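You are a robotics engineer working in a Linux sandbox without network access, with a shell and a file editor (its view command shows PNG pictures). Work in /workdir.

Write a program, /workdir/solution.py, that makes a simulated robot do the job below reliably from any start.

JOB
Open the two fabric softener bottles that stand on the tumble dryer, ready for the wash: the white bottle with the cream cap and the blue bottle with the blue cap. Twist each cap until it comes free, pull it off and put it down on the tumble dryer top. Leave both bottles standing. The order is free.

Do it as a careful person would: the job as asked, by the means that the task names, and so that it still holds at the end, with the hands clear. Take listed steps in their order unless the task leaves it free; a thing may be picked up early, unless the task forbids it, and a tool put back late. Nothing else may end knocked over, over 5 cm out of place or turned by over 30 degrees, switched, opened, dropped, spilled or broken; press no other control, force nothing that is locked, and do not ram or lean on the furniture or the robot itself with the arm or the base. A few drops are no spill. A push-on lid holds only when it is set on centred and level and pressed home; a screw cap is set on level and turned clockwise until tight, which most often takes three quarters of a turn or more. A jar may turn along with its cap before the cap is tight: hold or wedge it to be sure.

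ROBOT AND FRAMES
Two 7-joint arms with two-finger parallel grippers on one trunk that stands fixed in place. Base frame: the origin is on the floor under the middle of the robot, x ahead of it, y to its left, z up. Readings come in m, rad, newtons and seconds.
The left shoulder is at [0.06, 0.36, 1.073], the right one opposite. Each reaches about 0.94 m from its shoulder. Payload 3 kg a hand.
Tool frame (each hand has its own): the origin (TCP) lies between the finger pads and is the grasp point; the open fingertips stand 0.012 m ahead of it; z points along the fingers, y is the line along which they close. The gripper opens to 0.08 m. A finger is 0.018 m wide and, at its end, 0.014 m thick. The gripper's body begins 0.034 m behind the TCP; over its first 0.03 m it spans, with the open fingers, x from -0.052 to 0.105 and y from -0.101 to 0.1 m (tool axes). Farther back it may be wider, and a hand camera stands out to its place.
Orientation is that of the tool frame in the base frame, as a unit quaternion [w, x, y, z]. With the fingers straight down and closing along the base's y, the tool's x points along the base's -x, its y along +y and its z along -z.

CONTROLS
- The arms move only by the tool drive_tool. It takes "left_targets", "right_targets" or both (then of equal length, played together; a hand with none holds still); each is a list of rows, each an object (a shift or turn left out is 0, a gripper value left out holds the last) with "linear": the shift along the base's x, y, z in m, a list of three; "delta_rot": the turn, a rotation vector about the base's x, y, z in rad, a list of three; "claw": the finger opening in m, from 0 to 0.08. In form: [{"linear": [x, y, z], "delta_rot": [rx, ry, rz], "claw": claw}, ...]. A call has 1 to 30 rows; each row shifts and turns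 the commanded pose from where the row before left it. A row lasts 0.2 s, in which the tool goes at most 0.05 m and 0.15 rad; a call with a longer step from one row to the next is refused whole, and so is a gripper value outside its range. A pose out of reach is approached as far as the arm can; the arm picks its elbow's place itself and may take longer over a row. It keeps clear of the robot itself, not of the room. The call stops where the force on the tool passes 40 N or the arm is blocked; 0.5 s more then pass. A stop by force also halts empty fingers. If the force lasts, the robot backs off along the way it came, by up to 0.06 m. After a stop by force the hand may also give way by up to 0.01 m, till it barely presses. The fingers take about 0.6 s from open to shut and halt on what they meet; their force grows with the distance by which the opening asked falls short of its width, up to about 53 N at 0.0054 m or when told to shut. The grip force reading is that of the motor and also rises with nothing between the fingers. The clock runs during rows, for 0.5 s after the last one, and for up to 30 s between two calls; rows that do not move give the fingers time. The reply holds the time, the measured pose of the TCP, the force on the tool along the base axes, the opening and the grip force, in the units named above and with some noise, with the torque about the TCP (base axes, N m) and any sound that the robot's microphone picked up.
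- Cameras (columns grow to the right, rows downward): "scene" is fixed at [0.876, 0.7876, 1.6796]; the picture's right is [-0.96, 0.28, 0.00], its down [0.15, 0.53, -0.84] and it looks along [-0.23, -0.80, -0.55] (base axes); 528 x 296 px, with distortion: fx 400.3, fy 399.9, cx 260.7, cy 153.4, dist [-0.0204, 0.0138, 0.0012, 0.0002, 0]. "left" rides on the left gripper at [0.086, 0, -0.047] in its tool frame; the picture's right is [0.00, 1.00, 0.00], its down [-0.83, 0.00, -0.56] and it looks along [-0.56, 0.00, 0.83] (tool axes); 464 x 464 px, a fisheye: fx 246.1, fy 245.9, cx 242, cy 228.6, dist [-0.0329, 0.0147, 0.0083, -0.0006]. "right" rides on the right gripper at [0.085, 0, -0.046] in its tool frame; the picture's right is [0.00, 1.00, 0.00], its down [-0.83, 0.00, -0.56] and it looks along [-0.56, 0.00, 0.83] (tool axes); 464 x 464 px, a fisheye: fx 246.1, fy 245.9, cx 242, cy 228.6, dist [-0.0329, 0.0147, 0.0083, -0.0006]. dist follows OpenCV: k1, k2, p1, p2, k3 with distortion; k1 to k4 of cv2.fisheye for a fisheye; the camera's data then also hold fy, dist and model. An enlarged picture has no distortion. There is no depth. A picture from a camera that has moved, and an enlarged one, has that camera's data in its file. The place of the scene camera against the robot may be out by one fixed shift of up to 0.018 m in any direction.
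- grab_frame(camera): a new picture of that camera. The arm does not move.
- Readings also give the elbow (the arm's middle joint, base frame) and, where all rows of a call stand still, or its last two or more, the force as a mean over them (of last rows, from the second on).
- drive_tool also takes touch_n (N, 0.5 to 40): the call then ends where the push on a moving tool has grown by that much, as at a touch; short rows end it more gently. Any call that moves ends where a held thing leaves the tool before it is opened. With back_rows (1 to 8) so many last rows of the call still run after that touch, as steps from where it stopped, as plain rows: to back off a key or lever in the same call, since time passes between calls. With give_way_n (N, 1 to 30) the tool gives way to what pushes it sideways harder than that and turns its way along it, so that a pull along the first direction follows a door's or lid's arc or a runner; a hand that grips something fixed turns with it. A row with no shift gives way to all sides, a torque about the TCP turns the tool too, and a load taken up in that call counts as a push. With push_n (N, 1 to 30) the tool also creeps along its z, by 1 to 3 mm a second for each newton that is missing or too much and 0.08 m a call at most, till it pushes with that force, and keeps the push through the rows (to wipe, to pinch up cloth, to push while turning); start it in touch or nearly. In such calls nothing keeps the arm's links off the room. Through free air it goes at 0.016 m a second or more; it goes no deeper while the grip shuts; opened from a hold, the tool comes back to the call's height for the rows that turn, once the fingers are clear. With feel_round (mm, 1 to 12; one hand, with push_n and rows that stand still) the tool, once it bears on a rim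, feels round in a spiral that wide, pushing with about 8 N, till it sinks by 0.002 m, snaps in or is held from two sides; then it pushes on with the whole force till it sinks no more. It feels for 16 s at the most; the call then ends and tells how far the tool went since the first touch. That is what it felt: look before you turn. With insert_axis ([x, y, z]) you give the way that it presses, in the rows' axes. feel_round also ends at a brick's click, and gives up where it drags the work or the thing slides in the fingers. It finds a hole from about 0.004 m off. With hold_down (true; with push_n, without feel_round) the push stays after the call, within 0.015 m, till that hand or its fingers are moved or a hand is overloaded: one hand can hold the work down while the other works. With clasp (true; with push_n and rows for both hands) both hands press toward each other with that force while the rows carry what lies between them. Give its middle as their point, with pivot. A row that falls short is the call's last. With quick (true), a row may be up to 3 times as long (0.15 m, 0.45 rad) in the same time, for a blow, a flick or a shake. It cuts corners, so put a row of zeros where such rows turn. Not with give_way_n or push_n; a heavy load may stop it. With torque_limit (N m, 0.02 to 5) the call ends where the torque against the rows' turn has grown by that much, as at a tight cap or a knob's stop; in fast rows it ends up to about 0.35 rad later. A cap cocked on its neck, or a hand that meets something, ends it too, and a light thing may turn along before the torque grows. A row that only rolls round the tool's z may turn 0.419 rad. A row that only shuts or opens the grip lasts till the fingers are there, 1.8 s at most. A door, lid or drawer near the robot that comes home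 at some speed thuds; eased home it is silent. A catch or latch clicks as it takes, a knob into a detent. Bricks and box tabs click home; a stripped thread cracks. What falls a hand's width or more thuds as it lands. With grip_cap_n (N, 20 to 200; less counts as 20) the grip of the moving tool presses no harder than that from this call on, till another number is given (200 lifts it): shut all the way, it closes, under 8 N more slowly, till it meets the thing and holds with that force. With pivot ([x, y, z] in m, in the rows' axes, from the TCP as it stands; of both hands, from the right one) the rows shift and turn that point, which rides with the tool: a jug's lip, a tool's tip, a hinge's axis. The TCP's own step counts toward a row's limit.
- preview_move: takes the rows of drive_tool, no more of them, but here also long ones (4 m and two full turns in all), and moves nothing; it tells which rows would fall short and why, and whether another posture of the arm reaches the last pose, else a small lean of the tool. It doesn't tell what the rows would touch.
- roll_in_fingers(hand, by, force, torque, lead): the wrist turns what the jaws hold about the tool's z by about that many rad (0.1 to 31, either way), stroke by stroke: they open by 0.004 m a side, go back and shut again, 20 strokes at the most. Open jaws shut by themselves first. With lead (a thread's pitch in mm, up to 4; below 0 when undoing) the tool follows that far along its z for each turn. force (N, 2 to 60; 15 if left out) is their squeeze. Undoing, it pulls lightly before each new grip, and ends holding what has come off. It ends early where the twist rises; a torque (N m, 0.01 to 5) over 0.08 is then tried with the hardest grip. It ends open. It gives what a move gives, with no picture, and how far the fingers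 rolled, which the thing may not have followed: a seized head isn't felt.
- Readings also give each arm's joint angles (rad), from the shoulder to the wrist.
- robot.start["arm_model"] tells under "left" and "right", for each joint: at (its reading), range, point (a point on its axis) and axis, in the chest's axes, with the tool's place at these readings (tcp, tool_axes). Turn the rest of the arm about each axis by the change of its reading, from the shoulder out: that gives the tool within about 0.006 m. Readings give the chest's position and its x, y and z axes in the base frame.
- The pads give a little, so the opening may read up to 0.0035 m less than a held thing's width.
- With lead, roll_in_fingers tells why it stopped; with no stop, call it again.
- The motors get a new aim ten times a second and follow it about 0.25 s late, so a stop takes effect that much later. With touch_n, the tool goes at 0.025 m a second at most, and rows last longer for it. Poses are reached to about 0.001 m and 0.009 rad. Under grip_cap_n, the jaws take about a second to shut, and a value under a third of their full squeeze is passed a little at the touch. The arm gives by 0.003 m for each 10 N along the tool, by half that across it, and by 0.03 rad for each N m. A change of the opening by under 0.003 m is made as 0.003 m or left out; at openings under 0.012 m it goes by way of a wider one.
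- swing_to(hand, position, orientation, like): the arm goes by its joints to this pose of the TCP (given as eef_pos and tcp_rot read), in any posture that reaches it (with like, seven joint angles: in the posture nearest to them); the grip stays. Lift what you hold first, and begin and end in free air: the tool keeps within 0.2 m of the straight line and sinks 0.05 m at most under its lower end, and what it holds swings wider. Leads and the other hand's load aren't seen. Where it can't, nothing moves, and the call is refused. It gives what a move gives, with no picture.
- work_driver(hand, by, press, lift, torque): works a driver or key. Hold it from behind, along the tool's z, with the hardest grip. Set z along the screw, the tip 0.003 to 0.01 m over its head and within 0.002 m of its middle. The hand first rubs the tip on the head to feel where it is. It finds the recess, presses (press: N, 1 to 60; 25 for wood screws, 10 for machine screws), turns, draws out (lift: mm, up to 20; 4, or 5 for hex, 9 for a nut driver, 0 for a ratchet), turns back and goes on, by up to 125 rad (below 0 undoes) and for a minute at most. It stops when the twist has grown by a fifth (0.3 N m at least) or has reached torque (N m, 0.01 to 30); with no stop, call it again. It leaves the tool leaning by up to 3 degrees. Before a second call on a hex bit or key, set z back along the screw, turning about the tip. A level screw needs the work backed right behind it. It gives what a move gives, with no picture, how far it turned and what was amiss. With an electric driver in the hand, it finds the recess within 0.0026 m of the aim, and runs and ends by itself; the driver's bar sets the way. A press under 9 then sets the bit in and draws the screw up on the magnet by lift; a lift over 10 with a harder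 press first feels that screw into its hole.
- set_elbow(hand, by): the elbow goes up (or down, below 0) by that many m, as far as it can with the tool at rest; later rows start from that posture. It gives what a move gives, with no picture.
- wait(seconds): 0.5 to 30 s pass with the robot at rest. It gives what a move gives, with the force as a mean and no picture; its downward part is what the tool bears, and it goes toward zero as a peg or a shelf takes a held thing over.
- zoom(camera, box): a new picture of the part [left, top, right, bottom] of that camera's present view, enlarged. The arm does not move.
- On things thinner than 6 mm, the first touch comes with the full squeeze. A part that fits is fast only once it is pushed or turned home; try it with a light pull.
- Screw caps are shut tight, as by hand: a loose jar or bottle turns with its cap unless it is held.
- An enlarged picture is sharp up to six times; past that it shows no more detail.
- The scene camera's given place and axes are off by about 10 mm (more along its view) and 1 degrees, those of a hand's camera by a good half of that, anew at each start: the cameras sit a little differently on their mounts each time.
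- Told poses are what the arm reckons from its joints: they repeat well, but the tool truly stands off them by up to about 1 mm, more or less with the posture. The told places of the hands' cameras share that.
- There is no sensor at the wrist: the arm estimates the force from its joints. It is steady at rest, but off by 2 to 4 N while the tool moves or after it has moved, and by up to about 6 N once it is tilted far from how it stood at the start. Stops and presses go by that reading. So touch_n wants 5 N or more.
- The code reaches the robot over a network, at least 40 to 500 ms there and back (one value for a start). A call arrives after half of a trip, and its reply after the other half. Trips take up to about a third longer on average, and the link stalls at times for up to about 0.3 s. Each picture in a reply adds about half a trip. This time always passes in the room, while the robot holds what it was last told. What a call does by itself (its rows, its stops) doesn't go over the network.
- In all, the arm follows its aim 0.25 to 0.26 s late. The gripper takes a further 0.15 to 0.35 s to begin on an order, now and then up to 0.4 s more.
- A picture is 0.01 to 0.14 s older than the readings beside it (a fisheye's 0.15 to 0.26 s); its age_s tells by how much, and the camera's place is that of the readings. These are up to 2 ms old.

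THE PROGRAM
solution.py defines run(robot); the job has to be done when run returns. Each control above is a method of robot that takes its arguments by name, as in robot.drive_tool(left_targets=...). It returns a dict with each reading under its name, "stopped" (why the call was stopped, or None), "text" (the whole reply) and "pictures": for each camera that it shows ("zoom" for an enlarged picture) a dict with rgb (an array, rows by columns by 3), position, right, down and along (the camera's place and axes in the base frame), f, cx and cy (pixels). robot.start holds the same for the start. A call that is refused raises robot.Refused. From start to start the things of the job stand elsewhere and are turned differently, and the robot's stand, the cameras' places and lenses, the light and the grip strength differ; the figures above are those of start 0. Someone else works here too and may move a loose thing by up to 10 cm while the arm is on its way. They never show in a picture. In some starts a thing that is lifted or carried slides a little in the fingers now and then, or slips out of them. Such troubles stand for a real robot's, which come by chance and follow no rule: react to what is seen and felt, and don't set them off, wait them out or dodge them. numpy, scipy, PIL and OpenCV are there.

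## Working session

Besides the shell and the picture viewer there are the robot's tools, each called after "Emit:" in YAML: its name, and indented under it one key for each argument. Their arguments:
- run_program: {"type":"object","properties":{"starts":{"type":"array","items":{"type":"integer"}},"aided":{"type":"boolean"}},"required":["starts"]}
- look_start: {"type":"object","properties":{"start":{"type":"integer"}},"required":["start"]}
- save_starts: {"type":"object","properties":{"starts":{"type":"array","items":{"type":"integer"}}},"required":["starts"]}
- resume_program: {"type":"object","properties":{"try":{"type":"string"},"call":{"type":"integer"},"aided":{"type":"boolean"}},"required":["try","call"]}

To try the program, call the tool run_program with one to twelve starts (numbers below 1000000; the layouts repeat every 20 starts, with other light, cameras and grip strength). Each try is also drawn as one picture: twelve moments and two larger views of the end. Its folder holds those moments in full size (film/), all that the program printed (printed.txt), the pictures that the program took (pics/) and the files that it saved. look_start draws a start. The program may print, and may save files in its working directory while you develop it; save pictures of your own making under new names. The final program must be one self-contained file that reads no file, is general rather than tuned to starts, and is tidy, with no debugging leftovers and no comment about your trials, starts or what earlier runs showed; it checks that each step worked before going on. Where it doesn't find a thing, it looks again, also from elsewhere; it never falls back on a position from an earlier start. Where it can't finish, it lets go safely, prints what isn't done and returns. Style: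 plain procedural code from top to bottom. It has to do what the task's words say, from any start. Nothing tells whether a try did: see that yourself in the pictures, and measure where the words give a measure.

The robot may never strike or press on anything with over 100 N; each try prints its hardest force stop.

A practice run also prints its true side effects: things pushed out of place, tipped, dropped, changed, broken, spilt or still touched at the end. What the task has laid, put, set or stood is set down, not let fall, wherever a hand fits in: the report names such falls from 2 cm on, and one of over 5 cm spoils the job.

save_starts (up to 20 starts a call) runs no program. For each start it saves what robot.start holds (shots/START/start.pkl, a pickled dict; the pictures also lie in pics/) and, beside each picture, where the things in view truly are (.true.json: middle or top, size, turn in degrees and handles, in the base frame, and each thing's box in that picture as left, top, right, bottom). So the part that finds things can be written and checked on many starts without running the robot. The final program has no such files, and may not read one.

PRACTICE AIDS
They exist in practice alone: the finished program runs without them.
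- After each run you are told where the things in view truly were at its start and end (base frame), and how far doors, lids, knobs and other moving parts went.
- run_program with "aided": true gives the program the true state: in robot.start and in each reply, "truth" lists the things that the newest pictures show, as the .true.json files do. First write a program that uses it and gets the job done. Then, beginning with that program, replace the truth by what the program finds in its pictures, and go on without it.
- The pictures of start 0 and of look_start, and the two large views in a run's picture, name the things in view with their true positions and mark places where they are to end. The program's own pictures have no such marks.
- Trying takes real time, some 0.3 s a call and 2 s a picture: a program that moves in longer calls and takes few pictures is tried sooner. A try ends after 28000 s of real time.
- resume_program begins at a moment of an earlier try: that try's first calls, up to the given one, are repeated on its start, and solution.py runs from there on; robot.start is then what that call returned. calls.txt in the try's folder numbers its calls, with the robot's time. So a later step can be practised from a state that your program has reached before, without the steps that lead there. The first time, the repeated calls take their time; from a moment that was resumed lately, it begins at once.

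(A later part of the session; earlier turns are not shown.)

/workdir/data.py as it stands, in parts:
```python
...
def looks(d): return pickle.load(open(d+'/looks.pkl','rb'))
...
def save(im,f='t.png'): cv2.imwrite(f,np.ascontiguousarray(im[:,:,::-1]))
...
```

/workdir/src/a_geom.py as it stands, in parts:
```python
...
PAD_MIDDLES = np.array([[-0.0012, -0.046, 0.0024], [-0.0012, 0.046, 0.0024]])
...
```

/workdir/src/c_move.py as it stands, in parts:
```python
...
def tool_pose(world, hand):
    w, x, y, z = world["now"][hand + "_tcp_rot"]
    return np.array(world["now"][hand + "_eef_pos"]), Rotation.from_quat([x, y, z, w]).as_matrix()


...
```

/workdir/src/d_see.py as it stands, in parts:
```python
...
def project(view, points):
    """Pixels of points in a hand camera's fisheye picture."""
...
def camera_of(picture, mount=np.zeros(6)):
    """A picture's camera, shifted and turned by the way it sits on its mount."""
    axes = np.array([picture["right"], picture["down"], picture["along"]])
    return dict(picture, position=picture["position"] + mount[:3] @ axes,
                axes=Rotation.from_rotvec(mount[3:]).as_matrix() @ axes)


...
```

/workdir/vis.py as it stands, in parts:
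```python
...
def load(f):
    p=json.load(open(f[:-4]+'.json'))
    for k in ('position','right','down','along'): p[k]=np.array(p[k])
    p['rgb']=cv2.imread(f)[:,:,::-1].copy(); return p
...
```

View /workdir/runs/016_start0/film.png

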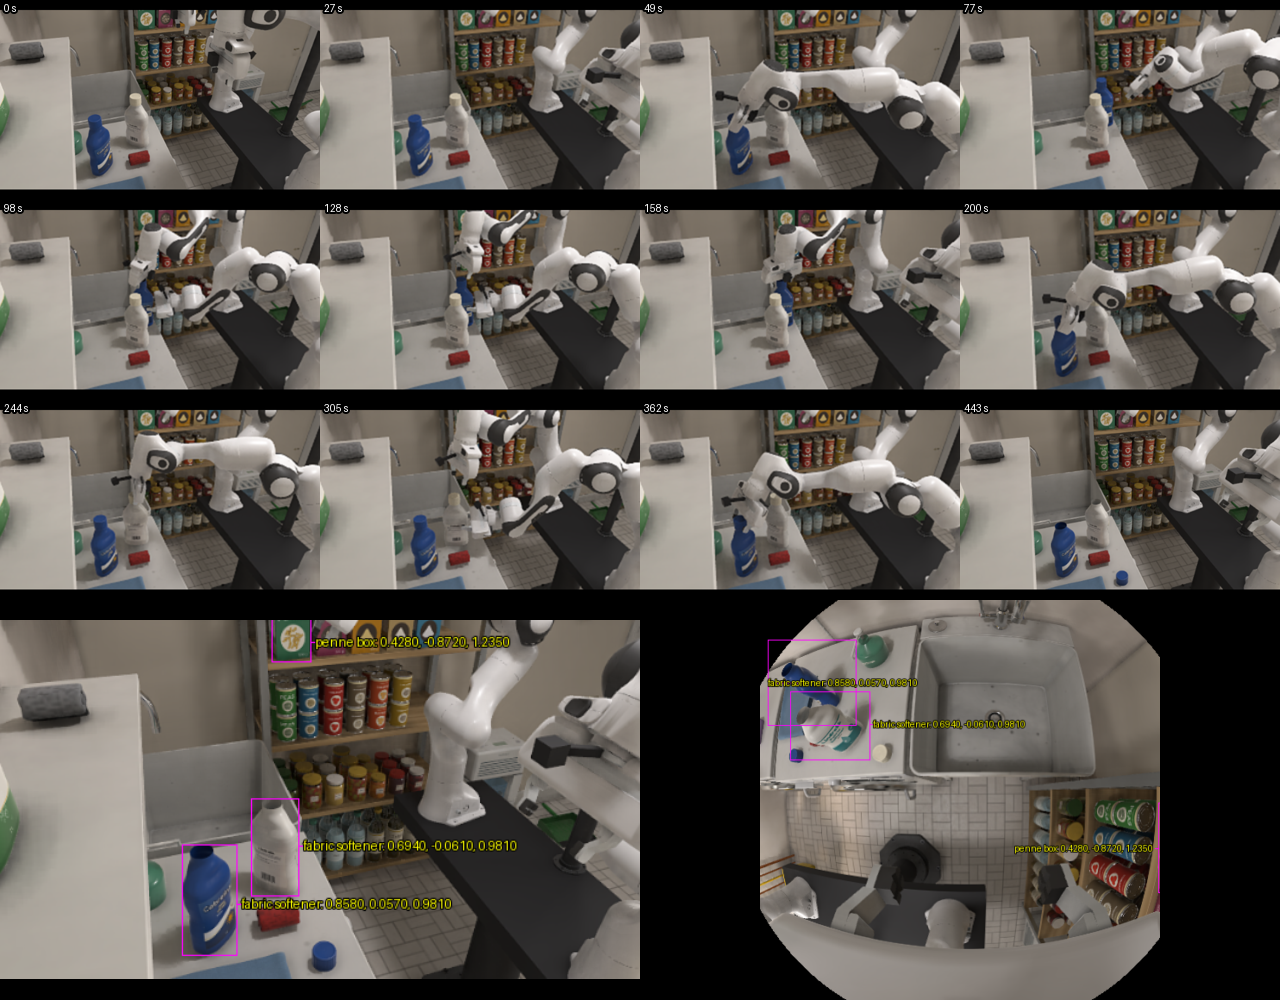

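```bash
cd /workdir; ls runs/016_start0 runs/016_start0/film; grep -hE "STEP|TROUBLE|CAP|REFUSED" runs/016_start17/log.txt | cut -c1-170; for s in 0 10 17 18 19 8; do echo $s; grep -hE "CAP" runs/016_start$s/log.txt; done
```

```text
runs/016_start0:
calls.txt
film
film.png
log.txt
looks.pkl
pics
printed.txt
solution.py

runs/016_start0/film:
00_0s.png
01_27s.png
02_49s.png
03_77s.png
04_98s.png
05_128s.png
06_158s.png
07_200s.png
08_244s.png
09_305s.png
10_362s.png
11_443s.png
0.0 STEP let_go []
12.6 STEP survey []
27.1 STEP loosen_one ['white']
37.4 STEP carry ['white']
61.3 STEP loosen ['white']
133.9 STEP stand_home ['white']
149.4 STEP carry ['white']
170.8 STEP loosen_one ['blue']
177.3 STEP carry ['white']
201.9 STEP carry ['blue']
231.1 STEP loosen ['blue']
304.1 STEP stand_home ['blue']
306.8 STEP carry ['blue']
335.9 STEP stand_home ['white']
354.7 STEP carry ['white']
379.7 STEP open_one ['white']
383.7 STEP run_off ['white']
418.8 STEP set_cap_down ['white']
435.5 STEP open_one ['blue']
439.2 STEP run_off ['blue']
469.6 STEP set_cap_down ['blue']
484.9 STEP let_go []
488.0 STEP survey []
502.1 CAP blue [0.636 0.122 0.87 ] 0.43 expected [0.641 0.127 0.87 ]
502.1 CAP white [ 0.688 -0.126  0.87 ] 0.30 expected [ 0.691 -0.123  0.87 ]
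0
443.2 CAP blue [0.656 0.19  0.87 ] 0.47 expected [0.653 0.189 0.87 ]
443.2 CAP white [ 0.636 -0.186  0.87 ] 0.30 expected [ 0.628 -0.186  0.87 ]
10
404.8 CAP blue [0.712 0.218 0.87 ] 0.44 expected [0.705 0.214 0.87 ]
404.8 CAP white [0.688 0.05  0.87 ] 0.20 expected [0.68  0.064 0.87 ]
17
502.1 CAP blue [0.636 0.122 0.87 ] 0.43 expected [0.641 0.127 0.87 ]
502.1 CAP white [ 0.688 -0.126  0.87 ] 0.30 expected [ 0.691 -0.123  0.87 ]
18
365.3 CAP blue [ 0.636 -0.018  0.87 ] 0.43 expected [ 0.632 -0.017  0.87 ]
365.3 CAP white [ 0.664 -0.242  0.87 ] 0.34 expected [ 0.657 -0.242  0.87 ]
19
366.4 CAP blue [0.676 0.294 0.87 ] 0.46 expected [0.678 0.291 0.87 ]
366.4 CAP white [ 0.68  -0.058  0.87 ] 0.32 expected [ 0.678 -0.059  0.87 ]
8
463.3 CAP blue [0.66  0.234 0.87 ] 0.46 expected [0.653 0.224 0.87 ]
463.3 CAP white [ 0.632 -0.126  0.87 ] 0.17 expected [ 0.628 -0.126  0.87 ]
```

```bash
cd /workdir && cat > ends.py <<'EOF'
import sys, glob
from PIL import Image, ImageDraw
ds = sys.argv[1:]
W,H=640,400
cols=2 if len(ds)<=6 else 3
tiles=[]
for d in ds:
    im=Image.open(d+"/film.png").convert("RGB")
    a=im.crop((0,620,440,980)).resize((330,270)); b=im.crop((750,600,1170,850)).resize((420,250))
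    t=Image.new("RGB",(750,270)); t.paste(a,(0,0)); t.paste(b,(330,10)); ImageDraw.Draw(t).text((4,4),d.split('/')[-1],fill=(255,0,0))
    tiles.append(t)
cols=2
out=Image.new("RGB",(750*cols,270*((len(tiles)+cols-1)//cols)))
for i,t in enumerate(tiles): out.paste(t,(750*(i%cols),270*(i//cols)))
out.save("t.png")
EOF
python ends.py runs/016_start*; grep -h FIT runs/016_start*/log.txt | awk '{print}' | python -c "
import sys,re,numpy as np
R=[]
for l in sys.stdin:
    m=re.search(r'n(\d+) (\w+) .*capped (\d) off \[(.*?)\] q (\S+)',l)
    R.append((int(m[1]),m[2],int(m[3]),[float(x) for x in m[4].split()],float(m[5])))
for n in ('blue','white'):
    q=np.array([r[4] for r in R if r[0]==1 and r[1]==n]); o=np.array([r[3] for r in R if r[0]==1 and r[1]==n])
    print(n,len(q),np.sort(q)[:10],np.sort(np.hypot(o[:,0],o[:,1]))[-8:].round(1),np.sort(np.abs(o[:,2]))[-8:])
print([ (r[1],r[2],r[4]) for r in R if r[0]>1])
"; grep -c . runs/016_start*/log.txt; grep -h "REFUSED\|TROUBLE" runs/016_start*/log.txt | cut -c1-300
```

```text
blue 84 [1.29 1.3  1.45 1.46 1.47 1.5  1.54 1.57 1.58 1.59] [6.2 6.5 6.7 6.7 7.1 7.4 7.6 8.3] [ 4.  4.  4.  6.  6.  8.  8. 12.]
white 81 [1.02 1.05 1.11 1.22 1.42 1.5  1.58 1.72 1.72 1.81] [4.3 4.3 4.6 4.7 4.8 6.1 6.7 7.6] [ 4.  4.  6.  6.  6.  6.  6. 10.]
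[('blue', 1, 2.54), ('white', 1, 1.92), ('blue', 1, 1.48), ('blue', 0, 2.34), ('white', 1, 0.41), ('white', 0, 1.22), ('blue', 1, 2.48), ('white', 1, 1.37), ('blue', 1, 1.34), ('blue', 0, 2.29), ('white', 1, 0.5), ('white', 0, 0.87), ('blue', 1, 2.28), ('white', 1, 1.59), ('blue', 1, 1.3), ('blue', 0, 2.22), ('white', 1, 0.4), ('white', 0, 1.13), ('blue', 1, 2.32), ('white', 1, 1.9), ('blue', 1, 1.37), ('blue', 0, 2.41), ('white', 1, 0.37), ('white', 0, 1.13), ('blue', 1, 2.65), ('white', 1, 2.01), ('blue', 1, 1.27), ('blue', 0, 2.5), ('white', 1, 0.8), ('white', 0, 1.22), ('blue', 1, 2.48), ('white', 1, 1.56), ('blue', 1, 1.44), ('blue', 0, 2.44), ('white', 1, 0.37), ('white', 0, 1.24)]
runs/016_start0/log.txt:271
runs/016_start10/log.txt:224
runs/016_start17/log.txt:289
runs/016_start18/log.txt:223
runs/016_start19/log.txt:202
runs/016_start8/log.txt:279
REFUSED swing_to {'hand': 'left', 'position': [0.3612021846478475, 0.42021740754507797, 1.364881622117534], 'orientation': [-0.000231405858433414, 0.9589817127101972, 0.0003018670985134661, 0.2834676877794015], 'like': [-0.03978730833785386, -1.026432508065152, -0.106835036661946, 2.3157733534170166
```

View /workdir/t.png

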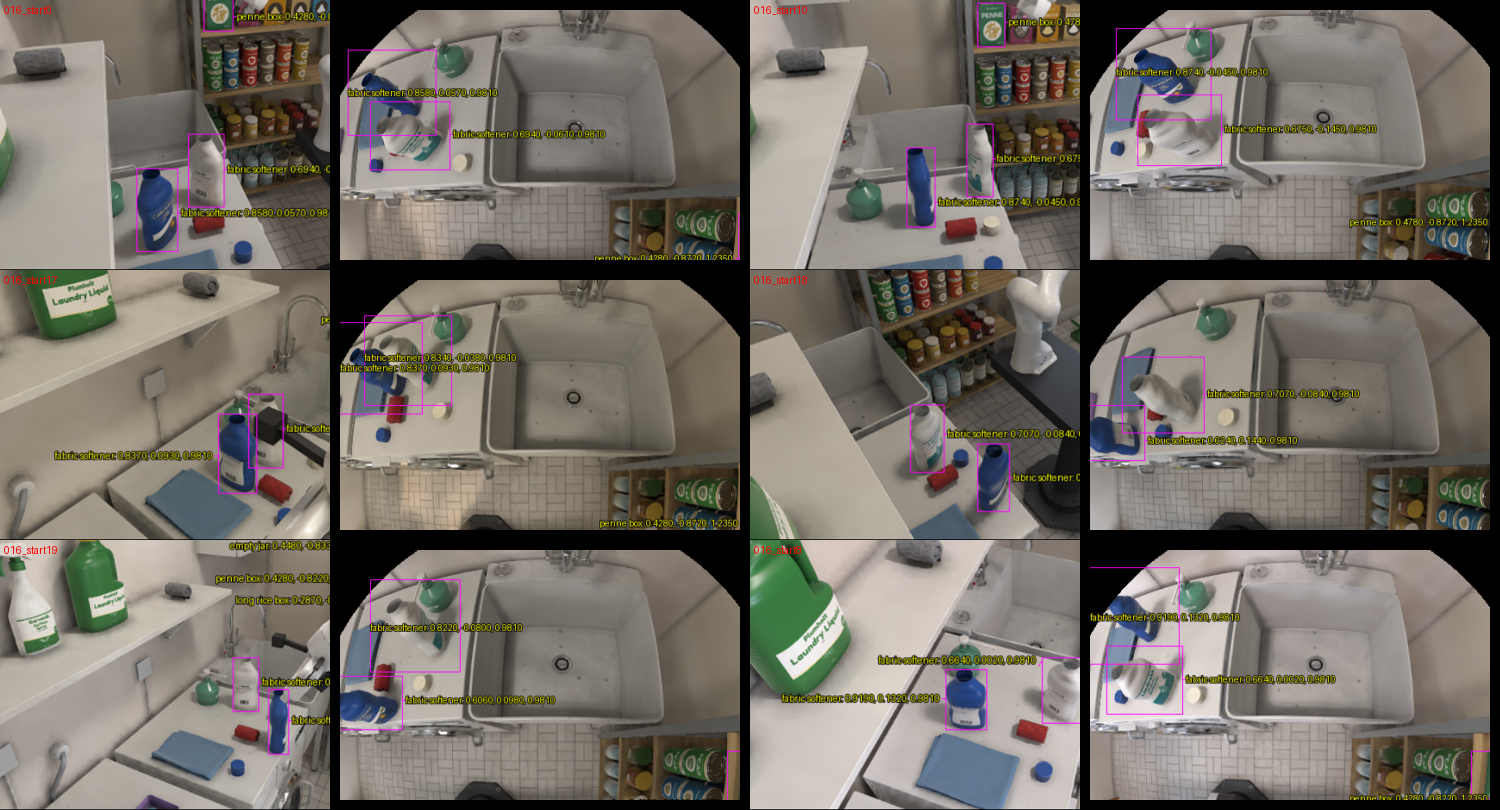

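Emit:
run_program:
  starts: [101,102,103,104,105,106,107,109,111,112,113,114]

```text
start 101: the program ran to its end; ended at 457 s after 214 calls; force stops 0; side effects: none; picture: runs/017_start101/film.png
truly, at the start (base frame, m): fabric softener middle [0.629, -0.043, 0.981], turned -58.0 degrees; tumble dryer top top [0.855, 0.05, 0.85], turned -90.0 degrees; fabric softener middle [0.784, -0.126, 0.981], turned -135.0 degrees; lid middle [0.629, -0.043, 1.098], turned -58.0 degrees; lid middle [0.784, -0.126, 1.098], turned -135.0 degrees
truly, at the end (base frame, m): fabric softener middle [0.632, -0.041, 0.981], turned -57.0 degrees; tumble dryer top top [0.855, 0.05, 0.85], turned -90.0 degrees; fabric softener middle [0.786, -0.118, 0.981], turned -131.0 degrees; penne box middle [0.428, -0.872, 1.235], turned -180.0 degrees
truly, parts that move: soap jar pump slides from 0 (shut) to 13 (open) mm: -0 at the start, -0 to -0 on the way, -0 at the end; tumble dryer program dial turns from 0 (shut) to 315 (open) degrees: -0 at the start, -0 to -0 on the way, -0 at the end; tumble dryer water tank slides from 0 (shut) to 200 (open) mm: 0 at the start, 0 to 0 on the way, 0 at the end; tumble dryer power button slides from 0 (shut) to 2 (open) mm: -0 at the start, -0 to -0 on the way, -0 at the end
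Both bottles stand open, and their caps lie on the dryer.
cpu 27 [285, 307]

start 102: the program ran to its end; ended at 473 s after 238 calls; force stops 0; side effects: none; picture: runs/017_start102/film.png
truly, at the start (base frame, m): fabric softener middle [0.679, -0.126, 0.981], turned 58.0 degrees; tumble dryer top top [0.855, 0.05, 0.85], turned -90.0 degrees; fabric softener middle [0.837, -0.091, 0.981], turned 28.0 degrees; lid middle [0.679, -0.126, 1.098], turned 58.0 degrees; lid middle [0.837, -0.091, 1.098], turned 28.0 degrees
truly, at the end (base frame, m): fabric softener middle [0.676, -0.123, 0.981], turned 58.0 degrees; tumble dryer top top [0.855, 0.05, 0.85], turned -90.0 degrees; fabric softener middle [0.833, -0.088, 0.981], turned 30.0 degrees; penne box middle [0.428, -0.872, 1.235], turned -180.0 degrees
truly, parts that move: soap jar pump slides from 0 (shut) to 13 (open) mm: -0 at the start, -0 to -0 on the way, -0 at the end; tumble dryer program dial turns from 0 (shut) to 315 (open) degrees: -0 at the start, -0 to -0 on the way, -0 at the end; tumble dryer water tank slides from 0 (shut) to 200 (open) mm: 0 at the start, 0 to 0 on the way, 0 at the end; tumble dryer power button slides from 0 (shut) to 2 (open) mm: -0 at the start, -0 to -0 on the way, -0 at the end; tumble dryer door turns from 0 (shut) to 130 (open) degrees: 0 at the start, 0 to 0 on the way, 0 at the end
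Both bottles stand open, and their caps lie on the dryer.
cpu 46 [286, 307]

start 103: the program ran to its end; ended at 603 s after 298 calls; force stops 0; side effects: fabric softener/cap on the floor; picture: runs/017_start103/film.png
truly, at the start (base frame, m): fabric softener middle [0.685, -0.079, 0.981], turned 141.0 degrees; tumble dryer top top [0.855, 0.05, 0.85], turned -90.0 degrees; fabric softener middle [0.849, 0.006, 0.981], turned 174.0 degrees; lid middle [0.685, -0.079, 1.098], turned 141.0 degrees; lid middle [0.849, 0.006, 1.098], turned 174.0 degrees
truly, at the end (base frame, m): fabric softener middle [0.685, -0.073, 0.981], turned 146.0 degrees; tumble dryer top top [0.855, 0.05, 0.85], turned -90.0 degrees; fabric softener middle [0.823, -0.001, 0.981], turned 169.0 degrees; penne box middle [0.428, -0.872, 1.235], turned -180.0 degrees
truly, parts that move: soap jar pump slides from 0 (shut) to 13 (open) mm: -0 at the start, -0 to -0 on the way, -0 at the end; tumble dryer program dial turns from 0 (shut) to 315 (open) degrees: -0 at the start, -0 to -0 on the way, -0 at the end; tumble dryer water tank slides from 0 (shut) to 200 (open) mm: 0 at the start, 0 to 0 on the way, 0 at the end; tumble dryer start button slides from 0 (shut) to 2 (open) mm: -0 at the start, -0 to -0 on the way, -0 at the end; tap spout turns from 0 (shut) to 60 (open) degrees: 0 at the start, 0 to 0 on the way, 0 at the end; tumble dryer door turns from 0 (shut) to 130 (open) degrees: 0 at the start, 0 to 0 on the way, 0 at the end
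Setback: the left hand was stopped: stopped in row 4 (left hand): the held thing left the tool; the commanded pose is now the measured one
Not done: the blue bottle's cap is not seen on the dryer's top
cpu 49 [303, 308]

start 104: the program ran to its end; ended at 391 s after 215 calls; force stops 0; side effects: none; picture: runs/017_start104/film.png
truly, at the start (base frame, m): fabric softener middle [0.7, -0.033, 0.981], turned -1.0 degrees; tumble dryer top top [0.855, 0.1, 0.85], turned -90.0 degrees; fabric softener middle [0.878, 0.015, 0.981], turned 68.0 degrees; lid middle [0.7, -0.033, 1.098], turned -1.0 degrees
truly, at the end (base frame, m): fabric softener middle [0.699, -0.031, 0.981], turned 3.0 degrees; tumble dryer top top [0.855, 0.1, 0.85], turned -90.0 degrees; fabric softener middle [0.857, 0.027, 0.981], turned 69.0 degrees; penne box middle [0.428, -0.822, 1.235], turned -180.0 degrees; long rice box middle [0.287, -0.824, 1.225], turned -179.0 degrees
truly, parts that move: soap jar pump slides from 0 (shut) to 13 (open) mm: -0 at the start, -0 to -0 on the way, -0 at the end; tumble dryer start button slides from 0 (shut) to 2 (open) mm: -0 at the start, -0 to -0 on the way, -0 at the end; tumble dryer power button slides from 0 (shut) to 2 (open) mm: -0 at the start, -0 to -0 on the way, -0 at the end; tumble dryer program dial turns from 0 (shut) to 315 (open) degrees: -0 at the start, -0 to -0 on the way, -0 at the end
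Both bottles stand open, and their caps lie on the dryer.
cpu 31 [304, 307]

start 105: the program ran to its end; ended at 459 s after 255 calls; force stops 0; side effects: none; picture: runs/017_start105/film.png
truly, at the start (base frame, m): fabric softener middle [0.847, -0.059, 0.981], turned -24.0 degrees; tumble dryer top top [0.855, 0.05, 0.85], turned -90.0 degrees; fabric softener middle [0.908, 0.072, 0.981], turned 103.0 degrees; lid middle [0.847, -0.059, 1.098], turned -24.0 degrees
truly, at the end (base frame, m): fabric softener middle [0.844, -0.057, 0.981], turned -22.0 degrees; tumble dryer top top [0.855, 0.05, 0.85], turned -90.0 degrees; fabric softener middle [0.884, 0.081, 0.981], turned 115.0 degrees; penne box middle [0.428, -0.872, 1.235], turned -180.0 degrees
truly, parts that move: soap jar pump slides from 0 (shut) to 13 (open) mm: -0 at the start, -0 to -0 on the way, -0 at the end; tumble dryer program dial turns from 0 (shut) to 315 (open) degrees: -0 at the start, -0 to -0 on the way, -0 at the end; tap spout turns from 0 (shut) to 60 (open) degrees: 0 at the start, 0 to 0 on the way, 0 at the end; tumble dryer water tank slides from 0 (shut) to 200 (open) mm: 0 at the start, 0 to 0 on the way, 0 at the end; hot tap turns from 0 (shut) to 85 (open) degrees: -0 at the start, -0 to -0 on the way, -0 at the end
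Both bottles stand open, and their caps lie on the dryer.
cpu 44 [304, 285]

start 106: the program ran to its end; ended at 445 s after 236 calls; force stops 0; side effects: none; picture: runs/017_start106/film.png
truly, at the start (base frame, m): fabric softener middle [0.879, -0.146, 0.981], turned -170.0 degrees; tumble dryer top top [0.905, 0.1, 0.85], turned -90.0 degrees; fabric softener middle [0.909, -0.008, 0.981], turned -111.0 degrees
truly, at the end (base frame, m): fabric softener middle [0.88, -0.146, 0.981], turned -169.0 degrees; tumble dryer top top [0.905, 0.1, 0.85], turned -90.0 degrees; fabric softener middle [0.892, 0.002, 0.981], turned -116.0 degrees; penne box middle [0.478, -0.822, 1.235], turned -180.0 degrees; long rice box middle [0.337, -0.824, 1.225], turned -179.0 degrees
truly, parts that move: soap jar pump slides from 0 (shut) to 13 (open) mm: -0 at the start, -0 to -0 on the way, -0 at the end; tumble dryer program dial turns from 0 (shut) to 315 (open) degrees: -0 at the start, -0 to -0 on the way, -0 at the end; tumble dryer water tank slides from 0 (shut) to 200 (open) mm: 0 at the start, 0 to 0 on the way, 0 at the end; tumble dryer power button slides from 0 (shut) to 2 (open) mm: -0 at the start, -0 to -0 on the way, -0 at the end; tumble dryer start button slides from 0 (shut) to 2 (open) mm: -0 at the start, -0 to -0 on the way, -0 at the end; tap spout turns from 0 (shut) to 60 (open) degrees: 0 at the start, 0 to 0 on the way, 0 at the end; hot tap turns from 0 (shut) to 85 (open) degrees: -0 at the start, -0 to -0 on the way, -0 at the end
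Both bottles stand open, and their caps lie on the dryer.
cpu 55 [275, 285]

start 107: the program ran to its end; ended at 441 s after 234 calls; force stops 0; side effects: none; picture: runs/017_start107/film.png
truly, at the start (base frame, m): fabric softener middle [0.658, -0.11, 0.981], turned 32.0 degrees; tumble dryer top top [0.855, 0.05, 0.85], turned -90.0 degrees; fabric softener middle [0.841, 0.031, 0.981], turned -24.0 degrees; lid middle [0.658, -0.11, 1.098], turned 32.0 degrees; lid middle [0.841, 0.031, 1.098], turned -24.0 degrees
truly, at the end (base frame, m): fabric softener middle [0.656, -0.108, 0.981], turned 32.0 degrees; tumble dryer top top [0.855, 0.05, 0.85], turned -90.0 degrees; fabric softener middle [0.845, 0.033, 0.981], turned -25.0 degrees; penne box middle [0.428, -0.872, 1.235], turned -180.0 degrees
truly, parts that move: soap jar pump slides from 0 (shut) to 13 (open) mm: -0 at the start, -0 to -0 on the way, -0 at the end; tumble dryer program dial turns from 0 (shut) to 315 (open) degrees: -0 at the start, -0 to -0 on the way, -0 at the end; tumble dryer water tank slides from 0 (shut) to 200 (open) mm: 0 at the start, 0 to 0 on the way, 0 at the end
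Setback: the right hand was stopped: stopped in row 5 (right hand): the held thing left the tool; the commanded pose is now the measured one
Both bottles stand open, and their caps lie on the dryer.
cpu 37 [303, 307]

start 109: the program ran to its end; ended at 464 s after 263 calls; force stops 0; side effects: none; picture: runs/017_start109/film.png
truly, at the start (base frame, m): fabric softener middle [0.833, -0.202, 0.981], turned -162.0 degrees; tumble dryer top top [0.855, 0.05, 0.85], turned -90.0 degrees; fabric softener middle [0.859, -0.001, 0.981], turned -111.0 degrees; lid middle [0.859, -0.001, 1.098], turned -111.0 degrees; lid middle [0.833, -0.202, 1.098], turned -162.0 degrees; rolled socks middle [0.72, 0.07, 0.88], turned 0.0 degrees
truly, at the end (base frame, m): fabric softener middle [0.838, -0.202, 0.981], turned -158.0 degrees; tumble dryer top top [0.855, 0.05, 0.85], turned -90.0 degrees; fabric softener middle [0.861, 0.002, 0.981], turned -118.0 degrees; penne box middle [0.428, -0.872, 1.235], turned -180.0 degrees
truly, parts that move: soap jar pump slides from 0 (shut) to 13 (open) mm: -0 at the start, -0 to -0 on the way, -0 at the end; tumble dryer program dial turns from 0 (shut) to 315 (open) degrees: -0 at the start, -0 to -0 on the way, -0 at the end; tumble dryer water tank slides from 0 (shut) to 200 (open) mm: 0 at the start, 0 to 0 on the way, 0 at the end; tap spout turns from 0 (shut) to 60 (open) degrees: 0 at the start, 0 to 0 on the way, 0 at the end; hot tap turns from 0 (shut) to 85 (open) degrees: -0 at the start, -0 to -0 on the way, -0 at the end
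Setback: the right camera does not show its finger pads
Both bottles stand open, and their caps lie on the dryer.
cpu 38 [303, 285]

start 111: the program ran to its end; ended at 426 s after 232 calls; force stops 0; side effects: none; picture: runs/017_start111/film.png
truly, at the start (base frame, m): fabric softener middle [0.867, -0.129, 0.981], turned 62.0 degrees; tumble dryer top top [0.905, 0.05, 0.85], turned -90.0 degrees; fabric softener middle [0.705, -0.045, 0.981], turned 53.0 degrees; lid middle [0.705, -0.045, 1.098], turned 53.0 degrees
truly, at the end (base frame, m): fabric softener middle [0.872, -0.126, 0.981], turned 61.0 degrees; tumble dryer top top [0.905, 0.05, 0.85], turned -90.0 degrees; fabric softener middle [0.703, -0.048, 0.981], turned 54.0 degrees; penne box middle [0.478, -0.872, 1.235], turned -180.0 degrees
truly, parts that move: soap jar pump slides from 0 (shut) to 13 (open) mm: -0 at the start, -0 to -0 on the way, -0 at the end; tumble dryer program dial turns from 0 (shut) to 315 (open) degrees: -0 at the start, -0 to -0 on the way, -0 at the end; tumble dryer start button slides from 0 (shut) to 2 (open) mm: -0 at the start, -0 to -0 on the way, -0 at the end; tumble dryer power button slides from 0 (shut) to 2 (open) mm: -0 at the start, -0 to -0 on the way, -0 at the end; tumble dryer water tank slides from 0 (shut) to 200 (open) mm: 0 at the start, 0 to 0 on the way, 0 at the end
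Both bottles stand open, and their caps lie on the dryer.
cpu 36 [307, 303]

start 112: the program ran to its end; ended at 467 s after 250 calls; force stops 0; side effects: none; picture: runs/017_start112/film.png
truly, at the start (base frame, m): fabric softener middle [0.836, -0.125, 0.981], turned -52.0 degrees; tumble dryer top top [0.855, 0.05, 0.85], turned -90.0 degrees; fabric softener middle [0.946, 0.06, 0.981], turned -125.0 degrees
truly, at the end (base frame, m): fabric softener middle [0.839, -0.122, 0.981], turned -49.0 degrees; tumble dryer top top [0.855, 0.05, 0.85], turned -90.0 degrees; fabric softener middle [0.928, 0.073, 0.981], turned -126.0 degrees; penne box middle [0.428, -0.872, 1.235], turned -180.0 degrees
truly, parts that move: soap jar pump slides from 0 (shut) to 13 (open) mm: -0 at the start, -0 to -0 on the way, -0 at the end; tumble dryer program dial turns from 0 (shut) to 315 (open) degrees: -0 at the start, -0 to -0 on the way, -0 at the end; tumble dryer water tank slides from 0 (shut) to 200 (open) mm: 0 at the start, 0 to 0 on the way, 0 at the end
Both bottles stand open, and their caps lie on the dryer.
cpu 47 [299, 285]

start 113: the program ran to its end; ended at 400 s after 248 calls; force stops 0; side effects: none; picture: runs/017_start113/film.png
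truly, at the start (base frame, m): fabric softener middle [0.652, -0.184, 0.981], turned -55.0 degrees; tumble dryer top top [0.855, 0.05, 0.85], turned -90.0 degrees; fabric softener middle [0.719, -0.038, 0.981], turned 11.0 degrees; lid middle [0.652, -0.184, 1.098], turned -55.0 degrees; lid middle [0.719, -0.038, 1.098], turned 11.0 degrees
truly, at the end (base frame, m): fabric softener middle [0.651, -0.182, 0.981], turned -56.0 degrees; tumble dryer top top [0.855, 0.05, 0.85], turned -90.0 degrees; fabric softener middle [0.718, -0.039, 0.981], turned 9.0 degrees; penne box middle [0.428, -0.872, 1.235], turned -180.0 degrees
truly, parts that move: soap jar pump slides from 0 (shut) to 13 (open) mm: -0 at the start, -0 to -0 on the way, -0 at the end; tumble dryer program dial turns from 0 (shut) to 315 (open) degrees: -0 at the start, -0 to -0 on the way, -0 at the end; tumble dryer water tank slides from 0 (shut) to 200 (open) mm: 0 at the start, 0 to 0 on the way, 0 at the end
Both bottles stand open, and their caps lie on the dryer.
cpu 32 [286, 308]

start 114: the program ran to its end; ended at 393 s after 191 calls; force stops 0; side effects: none; picture: runs/017_start114/film.png
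truly, at the start (base frame, m): fabric softener middle [0.663, -0.225, 0.981], turned -67.0 degrees; tumble dryer top top [0.855, 0.0, 0.85], turned -90.0 degrees; fabric softener middle [0.859, -0.041, 0.981], turned -54.0 degrees; lid middle [0.663, -0.225, 1.098], turned -67.0 degrees
truly, at the end (base frame, m): fabric softener middle [0.663, -0.224, 0.981], turned -65.0 degrees; tumble dryer top top [0.855, 0.0, 0.85], turned -90.0 degrees; fabric softener middle [0.86, -0.039, 0.981], turned -42.0 degrees
truly, parts that move: soap jar pump slides from 0 (shut) to 13 (open) mm: -0 at the start, -0 to -0 on the way, -0 at the end; tumble dryer program dial turns from 0 (shut) to 315 (open) degrees: -0 at the start, -0 to -0 on the way, -0 at the end; tumble dryer water tank slides from 0 (shut) to 200 (open) mm: 0 at the start, 0 to 0 on the way, 0 at the end; tumble dryer power button slides from 0 (shut) to 2 (open) mm: -0 at the start, -0 to -0 on the way, -0 at the end; tumble dryer door turns from 0 (shut) to 130 (open) degrees: 0 at the start, 0 to 0 on the way, 0 at the end
Both bottles stand open, and their caps lie on the dryer.
cpu 32 [303, 308]
```

```bash
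cd /workdir; for s in 103 107; do echo == $s; n=$(grep -n "held thing" runs/017_start$s/log.txt | grep -v TROUBLE | tail -1 | cut -d: -f1); sed -n "$((n-16)),$((n+12))p" runs/017_start$s/log.txt | sed 's/ q \[[^]]*\]//' | cut -c1-260; grep -h "CAP" runs/017_start$s/log.txt; done
```

```text
== 103
419.9   drive5 left [0.8206, -0.0009, 1.1008] F [1.4, 2.0, 7.9] T [-0.08, -0.13, -0.02] w 0.0488  
421.9   drive5 left [0.8216, -0.0008, 1.1048] F [-2.1, -0.8, -11.5] T [0.12, -0.52, 0.05] w 0.0488  
423.4   drive3 left [0.8216, -0.0004, 1.1008] F [-2.3, 0.5, -9.2] T [0.04, -0.58, 0.05] w 0.0488  
426.2   drive1 left [0.8217, -0.0008, 1.1008] F [-2.5, 0.1, -1.9] T [0.08, -0.57, 0.07] w 0.0797  
428.5   drive7 left [0.8196, -0.001, 1.1027] F [-0.7, 0.9, -2.6] T [-0.13, -0.34, 0.02] w 0.0797  
429.6   drive1 left [0.8203, -0.001, 1.101] F [0.0, 0.1, -1.0] T [-0.06, -0.24, 0.09] w 0.0797  
431.9   drive1 left [0.8205, -0.0006, 1.1007] F [0.0, 0.9, -1.3] T [-0.04, -0.21, 0.08] w 0.0491  
433.2   drive2 left [0.8205, -0.0002, 1.1004] F [1.3, 1.4, 3.1] T [-0.04, -0.22, 0.05] w 0.0491  
435.1   drive5 left [0.82, -0.0012, 1.1004] F [-1.6, -0.2, 5.9] T [0.02, -0.28, 0.09] w 0.0491  
437.0   drive5 left [0.8202, -0.001, 1.1086] F [-1.6, -0.7, -1.7] T [0.12, -0.47, 0.06] w 0.0491  
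438.6   drive3 left [0.82, -0.001, 1.1169] F [-1.7, 0.3, -2.4] T [0.03, -0.48, 0.04] w 0.0491  
440.3   drive4 left [0.8206, -0.0011, 1.1281] F [-0.9, 0.2, -2.2] T [-0.01, -0.36, 0.03] w 0.0491  
440.3 STEP set_cap_down ['blue']
441.8   drive3 left [0.8201, -0.0006, 1.1506] F [-0.4, 1.2, -2.3] T [-0.04, -0.42, -0.09] w 0.0491  
444.6   drive5 left [0.7472, 0.0809, 1.1501] F [-1.3, 0.1, -1.4] T [0.04, -0.33, 0.11] w 0.0491  
446.6   drive5 left [0.6746, 0.1641, 1.149] F [-1.7, -0.4, -1.8] T [0.06, -0.48, 0.14] w 0.0491  
448.2   drive11 left [0.6745, 0.1636, 1.0599] F [-1.5, -0.9, -0.7] T [0.22, -0.35, 0.11] w 0.0074 stopped in row 4 (left hand): the held thing left the tool; the commanded pose is now the measured one {'heard': 'thud'}
448.2 TROUBLE set_cap_down the left hand was stopped: stopped in row 4 (left hand): the held thing left the tool; the commanded pose is now the measured one
448.2 TROUBLE open_one the left hand was stopped: stopped in row 4 (left hand): the held thing left the tool; the commanded pose is now the measured one
448.2 STEP let_go []
449.9   drive1 left [0.6747, 0.1636, 1.0597] F [-0.6, -0.7, -0.5] T [0.19, -0.27, 0.09] w 0.0799  {'heard': 'thud, thud, thud'}
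452.1   drive6 left [0.6749, 0.164, 1.2001] F [-0.7, 0.5, -2.0] T [-0.09, -0.32, 0.08] w 0.0799  
454.4   swing left [0.4597, 0.4398, 1.3293] F [-2.1, -1.5, -1.4] T [0.18, -0.53, 0.16] w 0.0799 dq 0.05  
455.6   swing left [0.4598, 0.4394, 1.3295] F [-2.2, -1.1, -1.5] T [0.15, -0.55, 0.15] w 0.0799 dq 0.05  
456.8   swing right [0.4591, -0.4403, 1.3297] F [2.3, 1.4, -0.8] T [-0.08, 0.34, -0.09] w 0.0797 dq 0.05  
456.8 STEP survey []
458.0   swing left [0.4598, 0.4394, 1.3295] F [-2.1, -0.9, -1.6] T [0.14, -0.55, 0.14] w 0.0799 dq 0.05  
461.0   swing left [0.5196, 0.3, 1.3607] F [-1.0, 2.2, -1.8] T [-0.11, -0.4, -0.02] w 0.0799 dq 0.04  
463.7   swing left [0.62, 0.1602, 1.33] F [-0.9, 0.4, -1.8] T [0.02, -0.34, 0.14] w 0.0799 dq 0.02  
476.0 CAP blue None 0.00 expected None
548.9 CAP blue None 0.00 expected None
548.9 CAP white [0.624 0.118 0.87 ] 0.31 expected [0.624 0.114 0.87 ]
573.2 CAP blue None 0.00 expected None
573.2 CAP white [0.624 0.118 0.87 ] 0.27 expected [0.624 0.118 0.87 ]
597.1 CAP blue None 0.00 expected None
597.1 CAP white [0.624 0.118 0.87 ] 0.27 expected [0.624 0.118 0.87 ]
== 107
389.5   swing right [0.5856, -0.2918, 1.2946] F [-1.6, -1.1, -0.1] T [0.4, -0.29, -0.05] w 0.0801 dq 0.01  
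391.5   swing right [0.6326, -0.0698, 1.1998] F [-1.5, -1.9, -0.1] T [0.47, -0.17, -0.02] w 0.0801 dq 0.02  
391.5 FIT #30 n1 white [ 0.658 -0.109  0.448] capped 1 off [ 0. -0. -2.] q 2.30
393.2   drive3 right [0.6454, -0.0904, 1.1497] F [-1.2, -2.7, 0.1] T [0.44, -0.04, 0.1] w 0.0801  
393.2 FIT #31 n1 white [ 0.657 -0.11   0.43 ] capped 1 off [-0.7 -0.7 -2. ] q 2.54
396.4   drive3 right [0.6563, -0.11, 1.1] F [-1.8, -0.7, 0.3] T [0.32, -0.37, 0.2] w 0.0801  
398.6   drive1 right [0.6569, -0.1097, 1.1001] F [-0.5, 0.4, -0.4] T [0.28, -0.27, 0.22] w 0.0493  
399.7   drive2 right [0.6568, -0.1094, 1.1001] F [0.4, -0.4, 9.7] T [0.3, 0.04, 0.24] w 0.0493  
402.4   drive10 right [0.6569, -0.1082, 1.1008] F [-3.6, 0.7, 10.4] T [0.28, -0.05, -0.06] w 0.0493  
404.1   drive5 right [0.6569, -0.109, 1.1077] F [-2.2, 0.7, -0.7] T [0.21, -0.25, -0.06] w 0.0493  
405.4   drive3 right [0.6567, -0.1096, 1.116] F [-0.2, 0.1, 0.1] T [0.16, 0.03, -0.16] w 0.0493  
406.8   drive4 right [0.657, -0.11, 1.1286] F [-0.9, -0.1, -0.7] T [0.15, -0.12, -0.07] w 0.0493  
406.8 STEP set_cap_down ['white']
408.1   drive3 right [0.657, -0.1103, 1.1494] F [-2.1, -1.8, -0.2] T [0.36, -0.28, -0.12] w 0.0493  
409.9   drive5 right [0.6423, 0.0025, 1.1501] F [-1.1, -0.1, 1.5] T [0.14, 0.02, 0.01] w 0.0493  
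411.8   drive5 right [0.6278, 0.1146, 1.1497] F [-1.7, -1.1, 0.3] T [0.29, -0.08, 0.04] w 0.0493  
413.4   drive11 right [0.6282, 0.1137, 1.0479] F [-1.7, -0.7, -0.6] T [0.37, -0.08, -0.01] w 0.0009 stopped in row 5 (right hand): the held thing left the tool; the commanded pose is now the measured one {'heard': 'thud'}
413.4 TROUBLE set_cap_down the right hand was stopped: stopped in row 5 (right hand): the held thing left the tool; the commanded pose is now the measured one
413.4 TROUBLE open_one the right hand was stopped: stopped in row 5 (right hand): the held thing left the tool; the commanded pose is now the measured one
413.4 STEP let_go []
414.9   drive1 right [0.6284, 0.1137, 1.0479] F [-1.7, -1.0, -0.3] T [0.4, -0.08, 0.05] w 0.0801  
417.0   drive7 right [0.6286, 0.1142, 1.1998] F [-1.3, 0.1, 1.1] T [0.1, 0.02, -0.05] w 0.0801  
418.9   swing right [0.6182, -0.2121, 1.3157] F [-1.3, -1.5, -0.5] T [0.3, -0.21, 0.06] w 0.0801 dq 0.03  
421.4   swing right [0.4596, -0.439, 1.3301] F [-2.5, 0.7, 0.7] T [0.11, -0.24, -0.28] w 0.0801 dq 0.05  
422.4   swing left [0.4593, 0.4398, 1.33] F [-0.6, 0.6, 0.2] T [0.11, -0.09, 0.05] w 0.0796 dq 0.04  
424.2   swing right [0.4591, -0.4404, 1.3301] F [-2.0, 0.7, 1.3] T [0.16, -0.2, -0.08] w 0.0801 dq 0.05  
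424.2 STEP survey []
425.2   swing left [0.4593, 0.4398, 1.33] F [-0.6, 0.6, 0.3] T [0.14, -0.09, 0.05] w 0.0796 dq 0.04  
427.6   swing left [0.5196, 0.3008, 1.3598] F [-1.2, 0.7, -2.1] T [0.01, -0.17, 0.22] w 0.0796 dq 0.04  
441.0 CAP blue [0.656 0.218 0.885] 0.48 expected [0.653 0.214 0.87 ]
441.0 CAP white [0.596 0.206 0.885] 0.47 expected None
```

View /workdir/runs/017_start103/film.png

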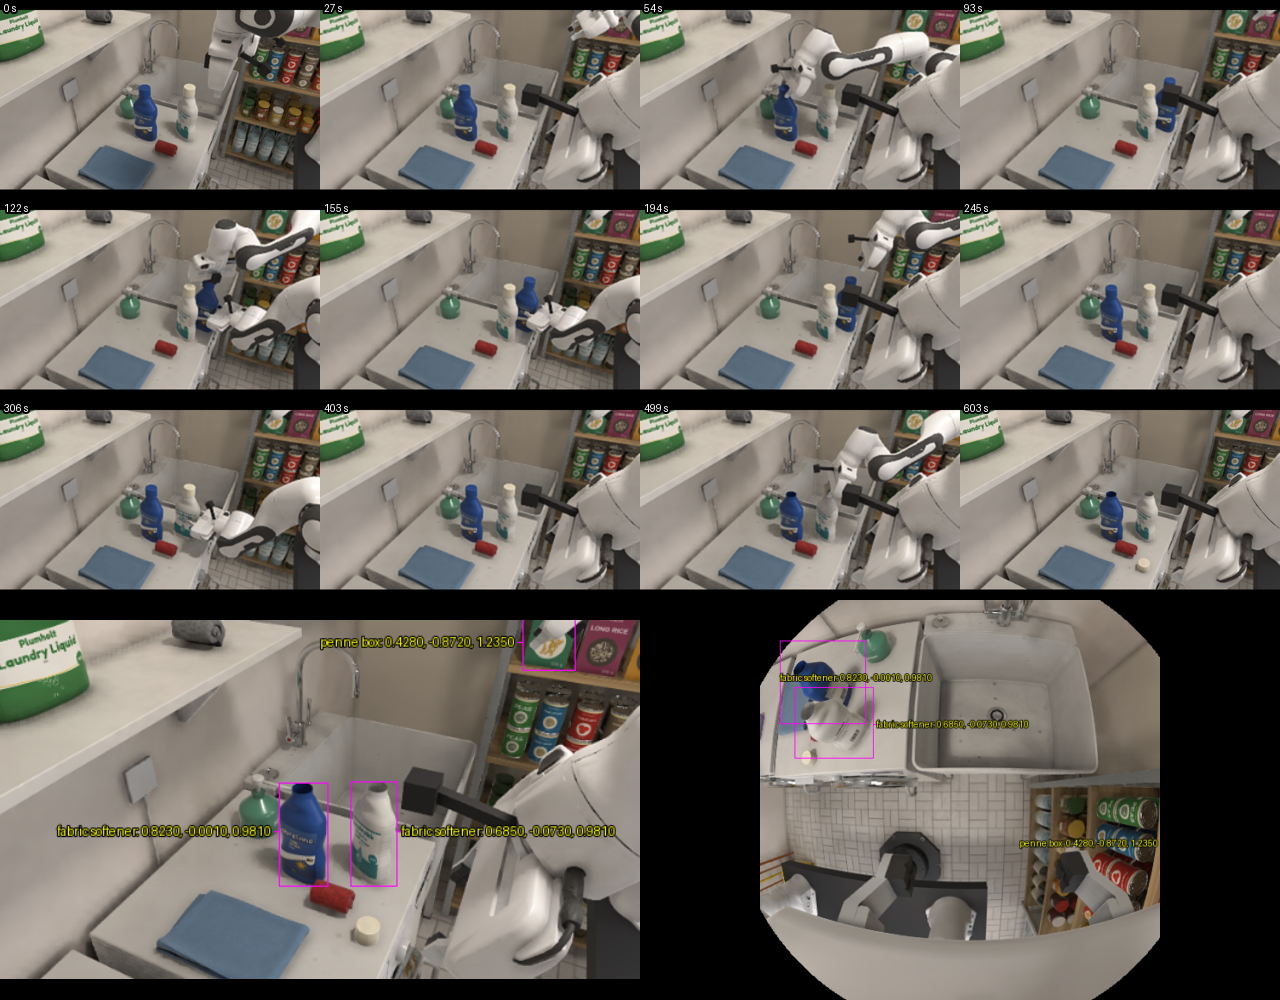

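```bash
cd /workdir && grep -l "held thing" runs/*/log.txt runs/*/printed.txt 2>/dev/null | head -20; grep -h "held thing" runs/01[2-5]*/log.txt | grep -v TROUBLE | sed 's/ q \[[^]]*\]//' | cut -c1-250; tail -32 runs/017_start103/calls.txt | head -0; grep -n "44[0-9]\.[0-9]" runs/017_start103/calls.txt | cut -c1-200; cat > m1.py <<'EOF'
import pickle, sys, numpy as np
from PIL import Image
src="".join(open(f"src/{n}.py").read() for n in ("a_geom","b_plan","c_move","d_see","e_job"))
exec(src)
D=pickle.load(open("runs/017_start109/looks.pkl","rb"))
L=[l for l in D["looks"] if l["camera"]=="right"][:3]
pics=[D["start"]["pictures"]["right"]]+[l["pic"] for l in L]
w={"now":L[-1]["now"]}
position,axes=tool_pose(w,"right")
grey=np.max([p["rgb"].mean(2) for p in pics],0)
pads=position+PAD_MIDDLES@axes.T
out=[]
for u,v in project(camera_of(pics[-1]),pads).astype(int):
    window=grey[v-55:v+55,u-50:u+50]
    dark=ndimage.binary_opening(window<np.percentile(window,[4,50])@[.55,.45],iterations=2)
    labels=ndimage.label(dark)[0]
    pad=labels==np.argmax(np.bincount(labels.ravel(),dark.ravel()))
    print(u,v,pad.sum(),np.percentile(window,[4,50]))
    out.append(np.hstack([window,dark*255]))
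top=np.hstack([p["rgb"] for p in pics[:3]])
o=np.hstack(out).astype(np.uint8); o=cv2.resize(o,None,fx=3,fy=3,interpolation=0)
im=Image.new("RGB",(1392,464+330)); im.paste(Image.fromarray(top),(0,0)); im.paste(Image.fromarray(o),(0,464)); im.save("t.png")
EOF
python m1.py
```

```text
runs/013_start10/log.txt
runs/015_start16/log.txt
runs/017_start103/log.txt
runs/017_start107/log.txt
runs/013_start10/printed.txt
runs/015_start16/printed.txt
runs/017_start103/printed.txt
runs/017_start107/printed.txt
366.5   drive9 right [0.6867, -0.1064, 1.1646] F [0.5, -0.6, 0.0] T [-0.22, -0.09, -0.01] w 0.0047 stopped in row 7 (right hand): the held thing left the tool; the commanded pose is now the measured one {'heard': 'thud'} | [0.675, -0.146, 0.981] 125.
342.7   drive11 right [0.6552, 0.1101, 1.0412] F [-0.1, 0.6, 1.5] T [0.06, 0.16, 0.09] w 0.0398 stopped in row 5 (right hand): the held thing left the tool; the commanded pose is now the measured one {'heard': 'thud'} | [0.903, -0.005, 0.981] 53.0 0 
203:203 440.3 s drive_tool
204:204 441.8 s drive_tool
205:205 444.6 s drive_tool
206:206 446.6 s drive_tool
207:207 448.2 s drive_tool
208:208 449.9 s drive_tool
131 333 2011 [ 50.66666667 154.66666667]
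350 333 2111 [ 50.33333333 157.66666667]
```

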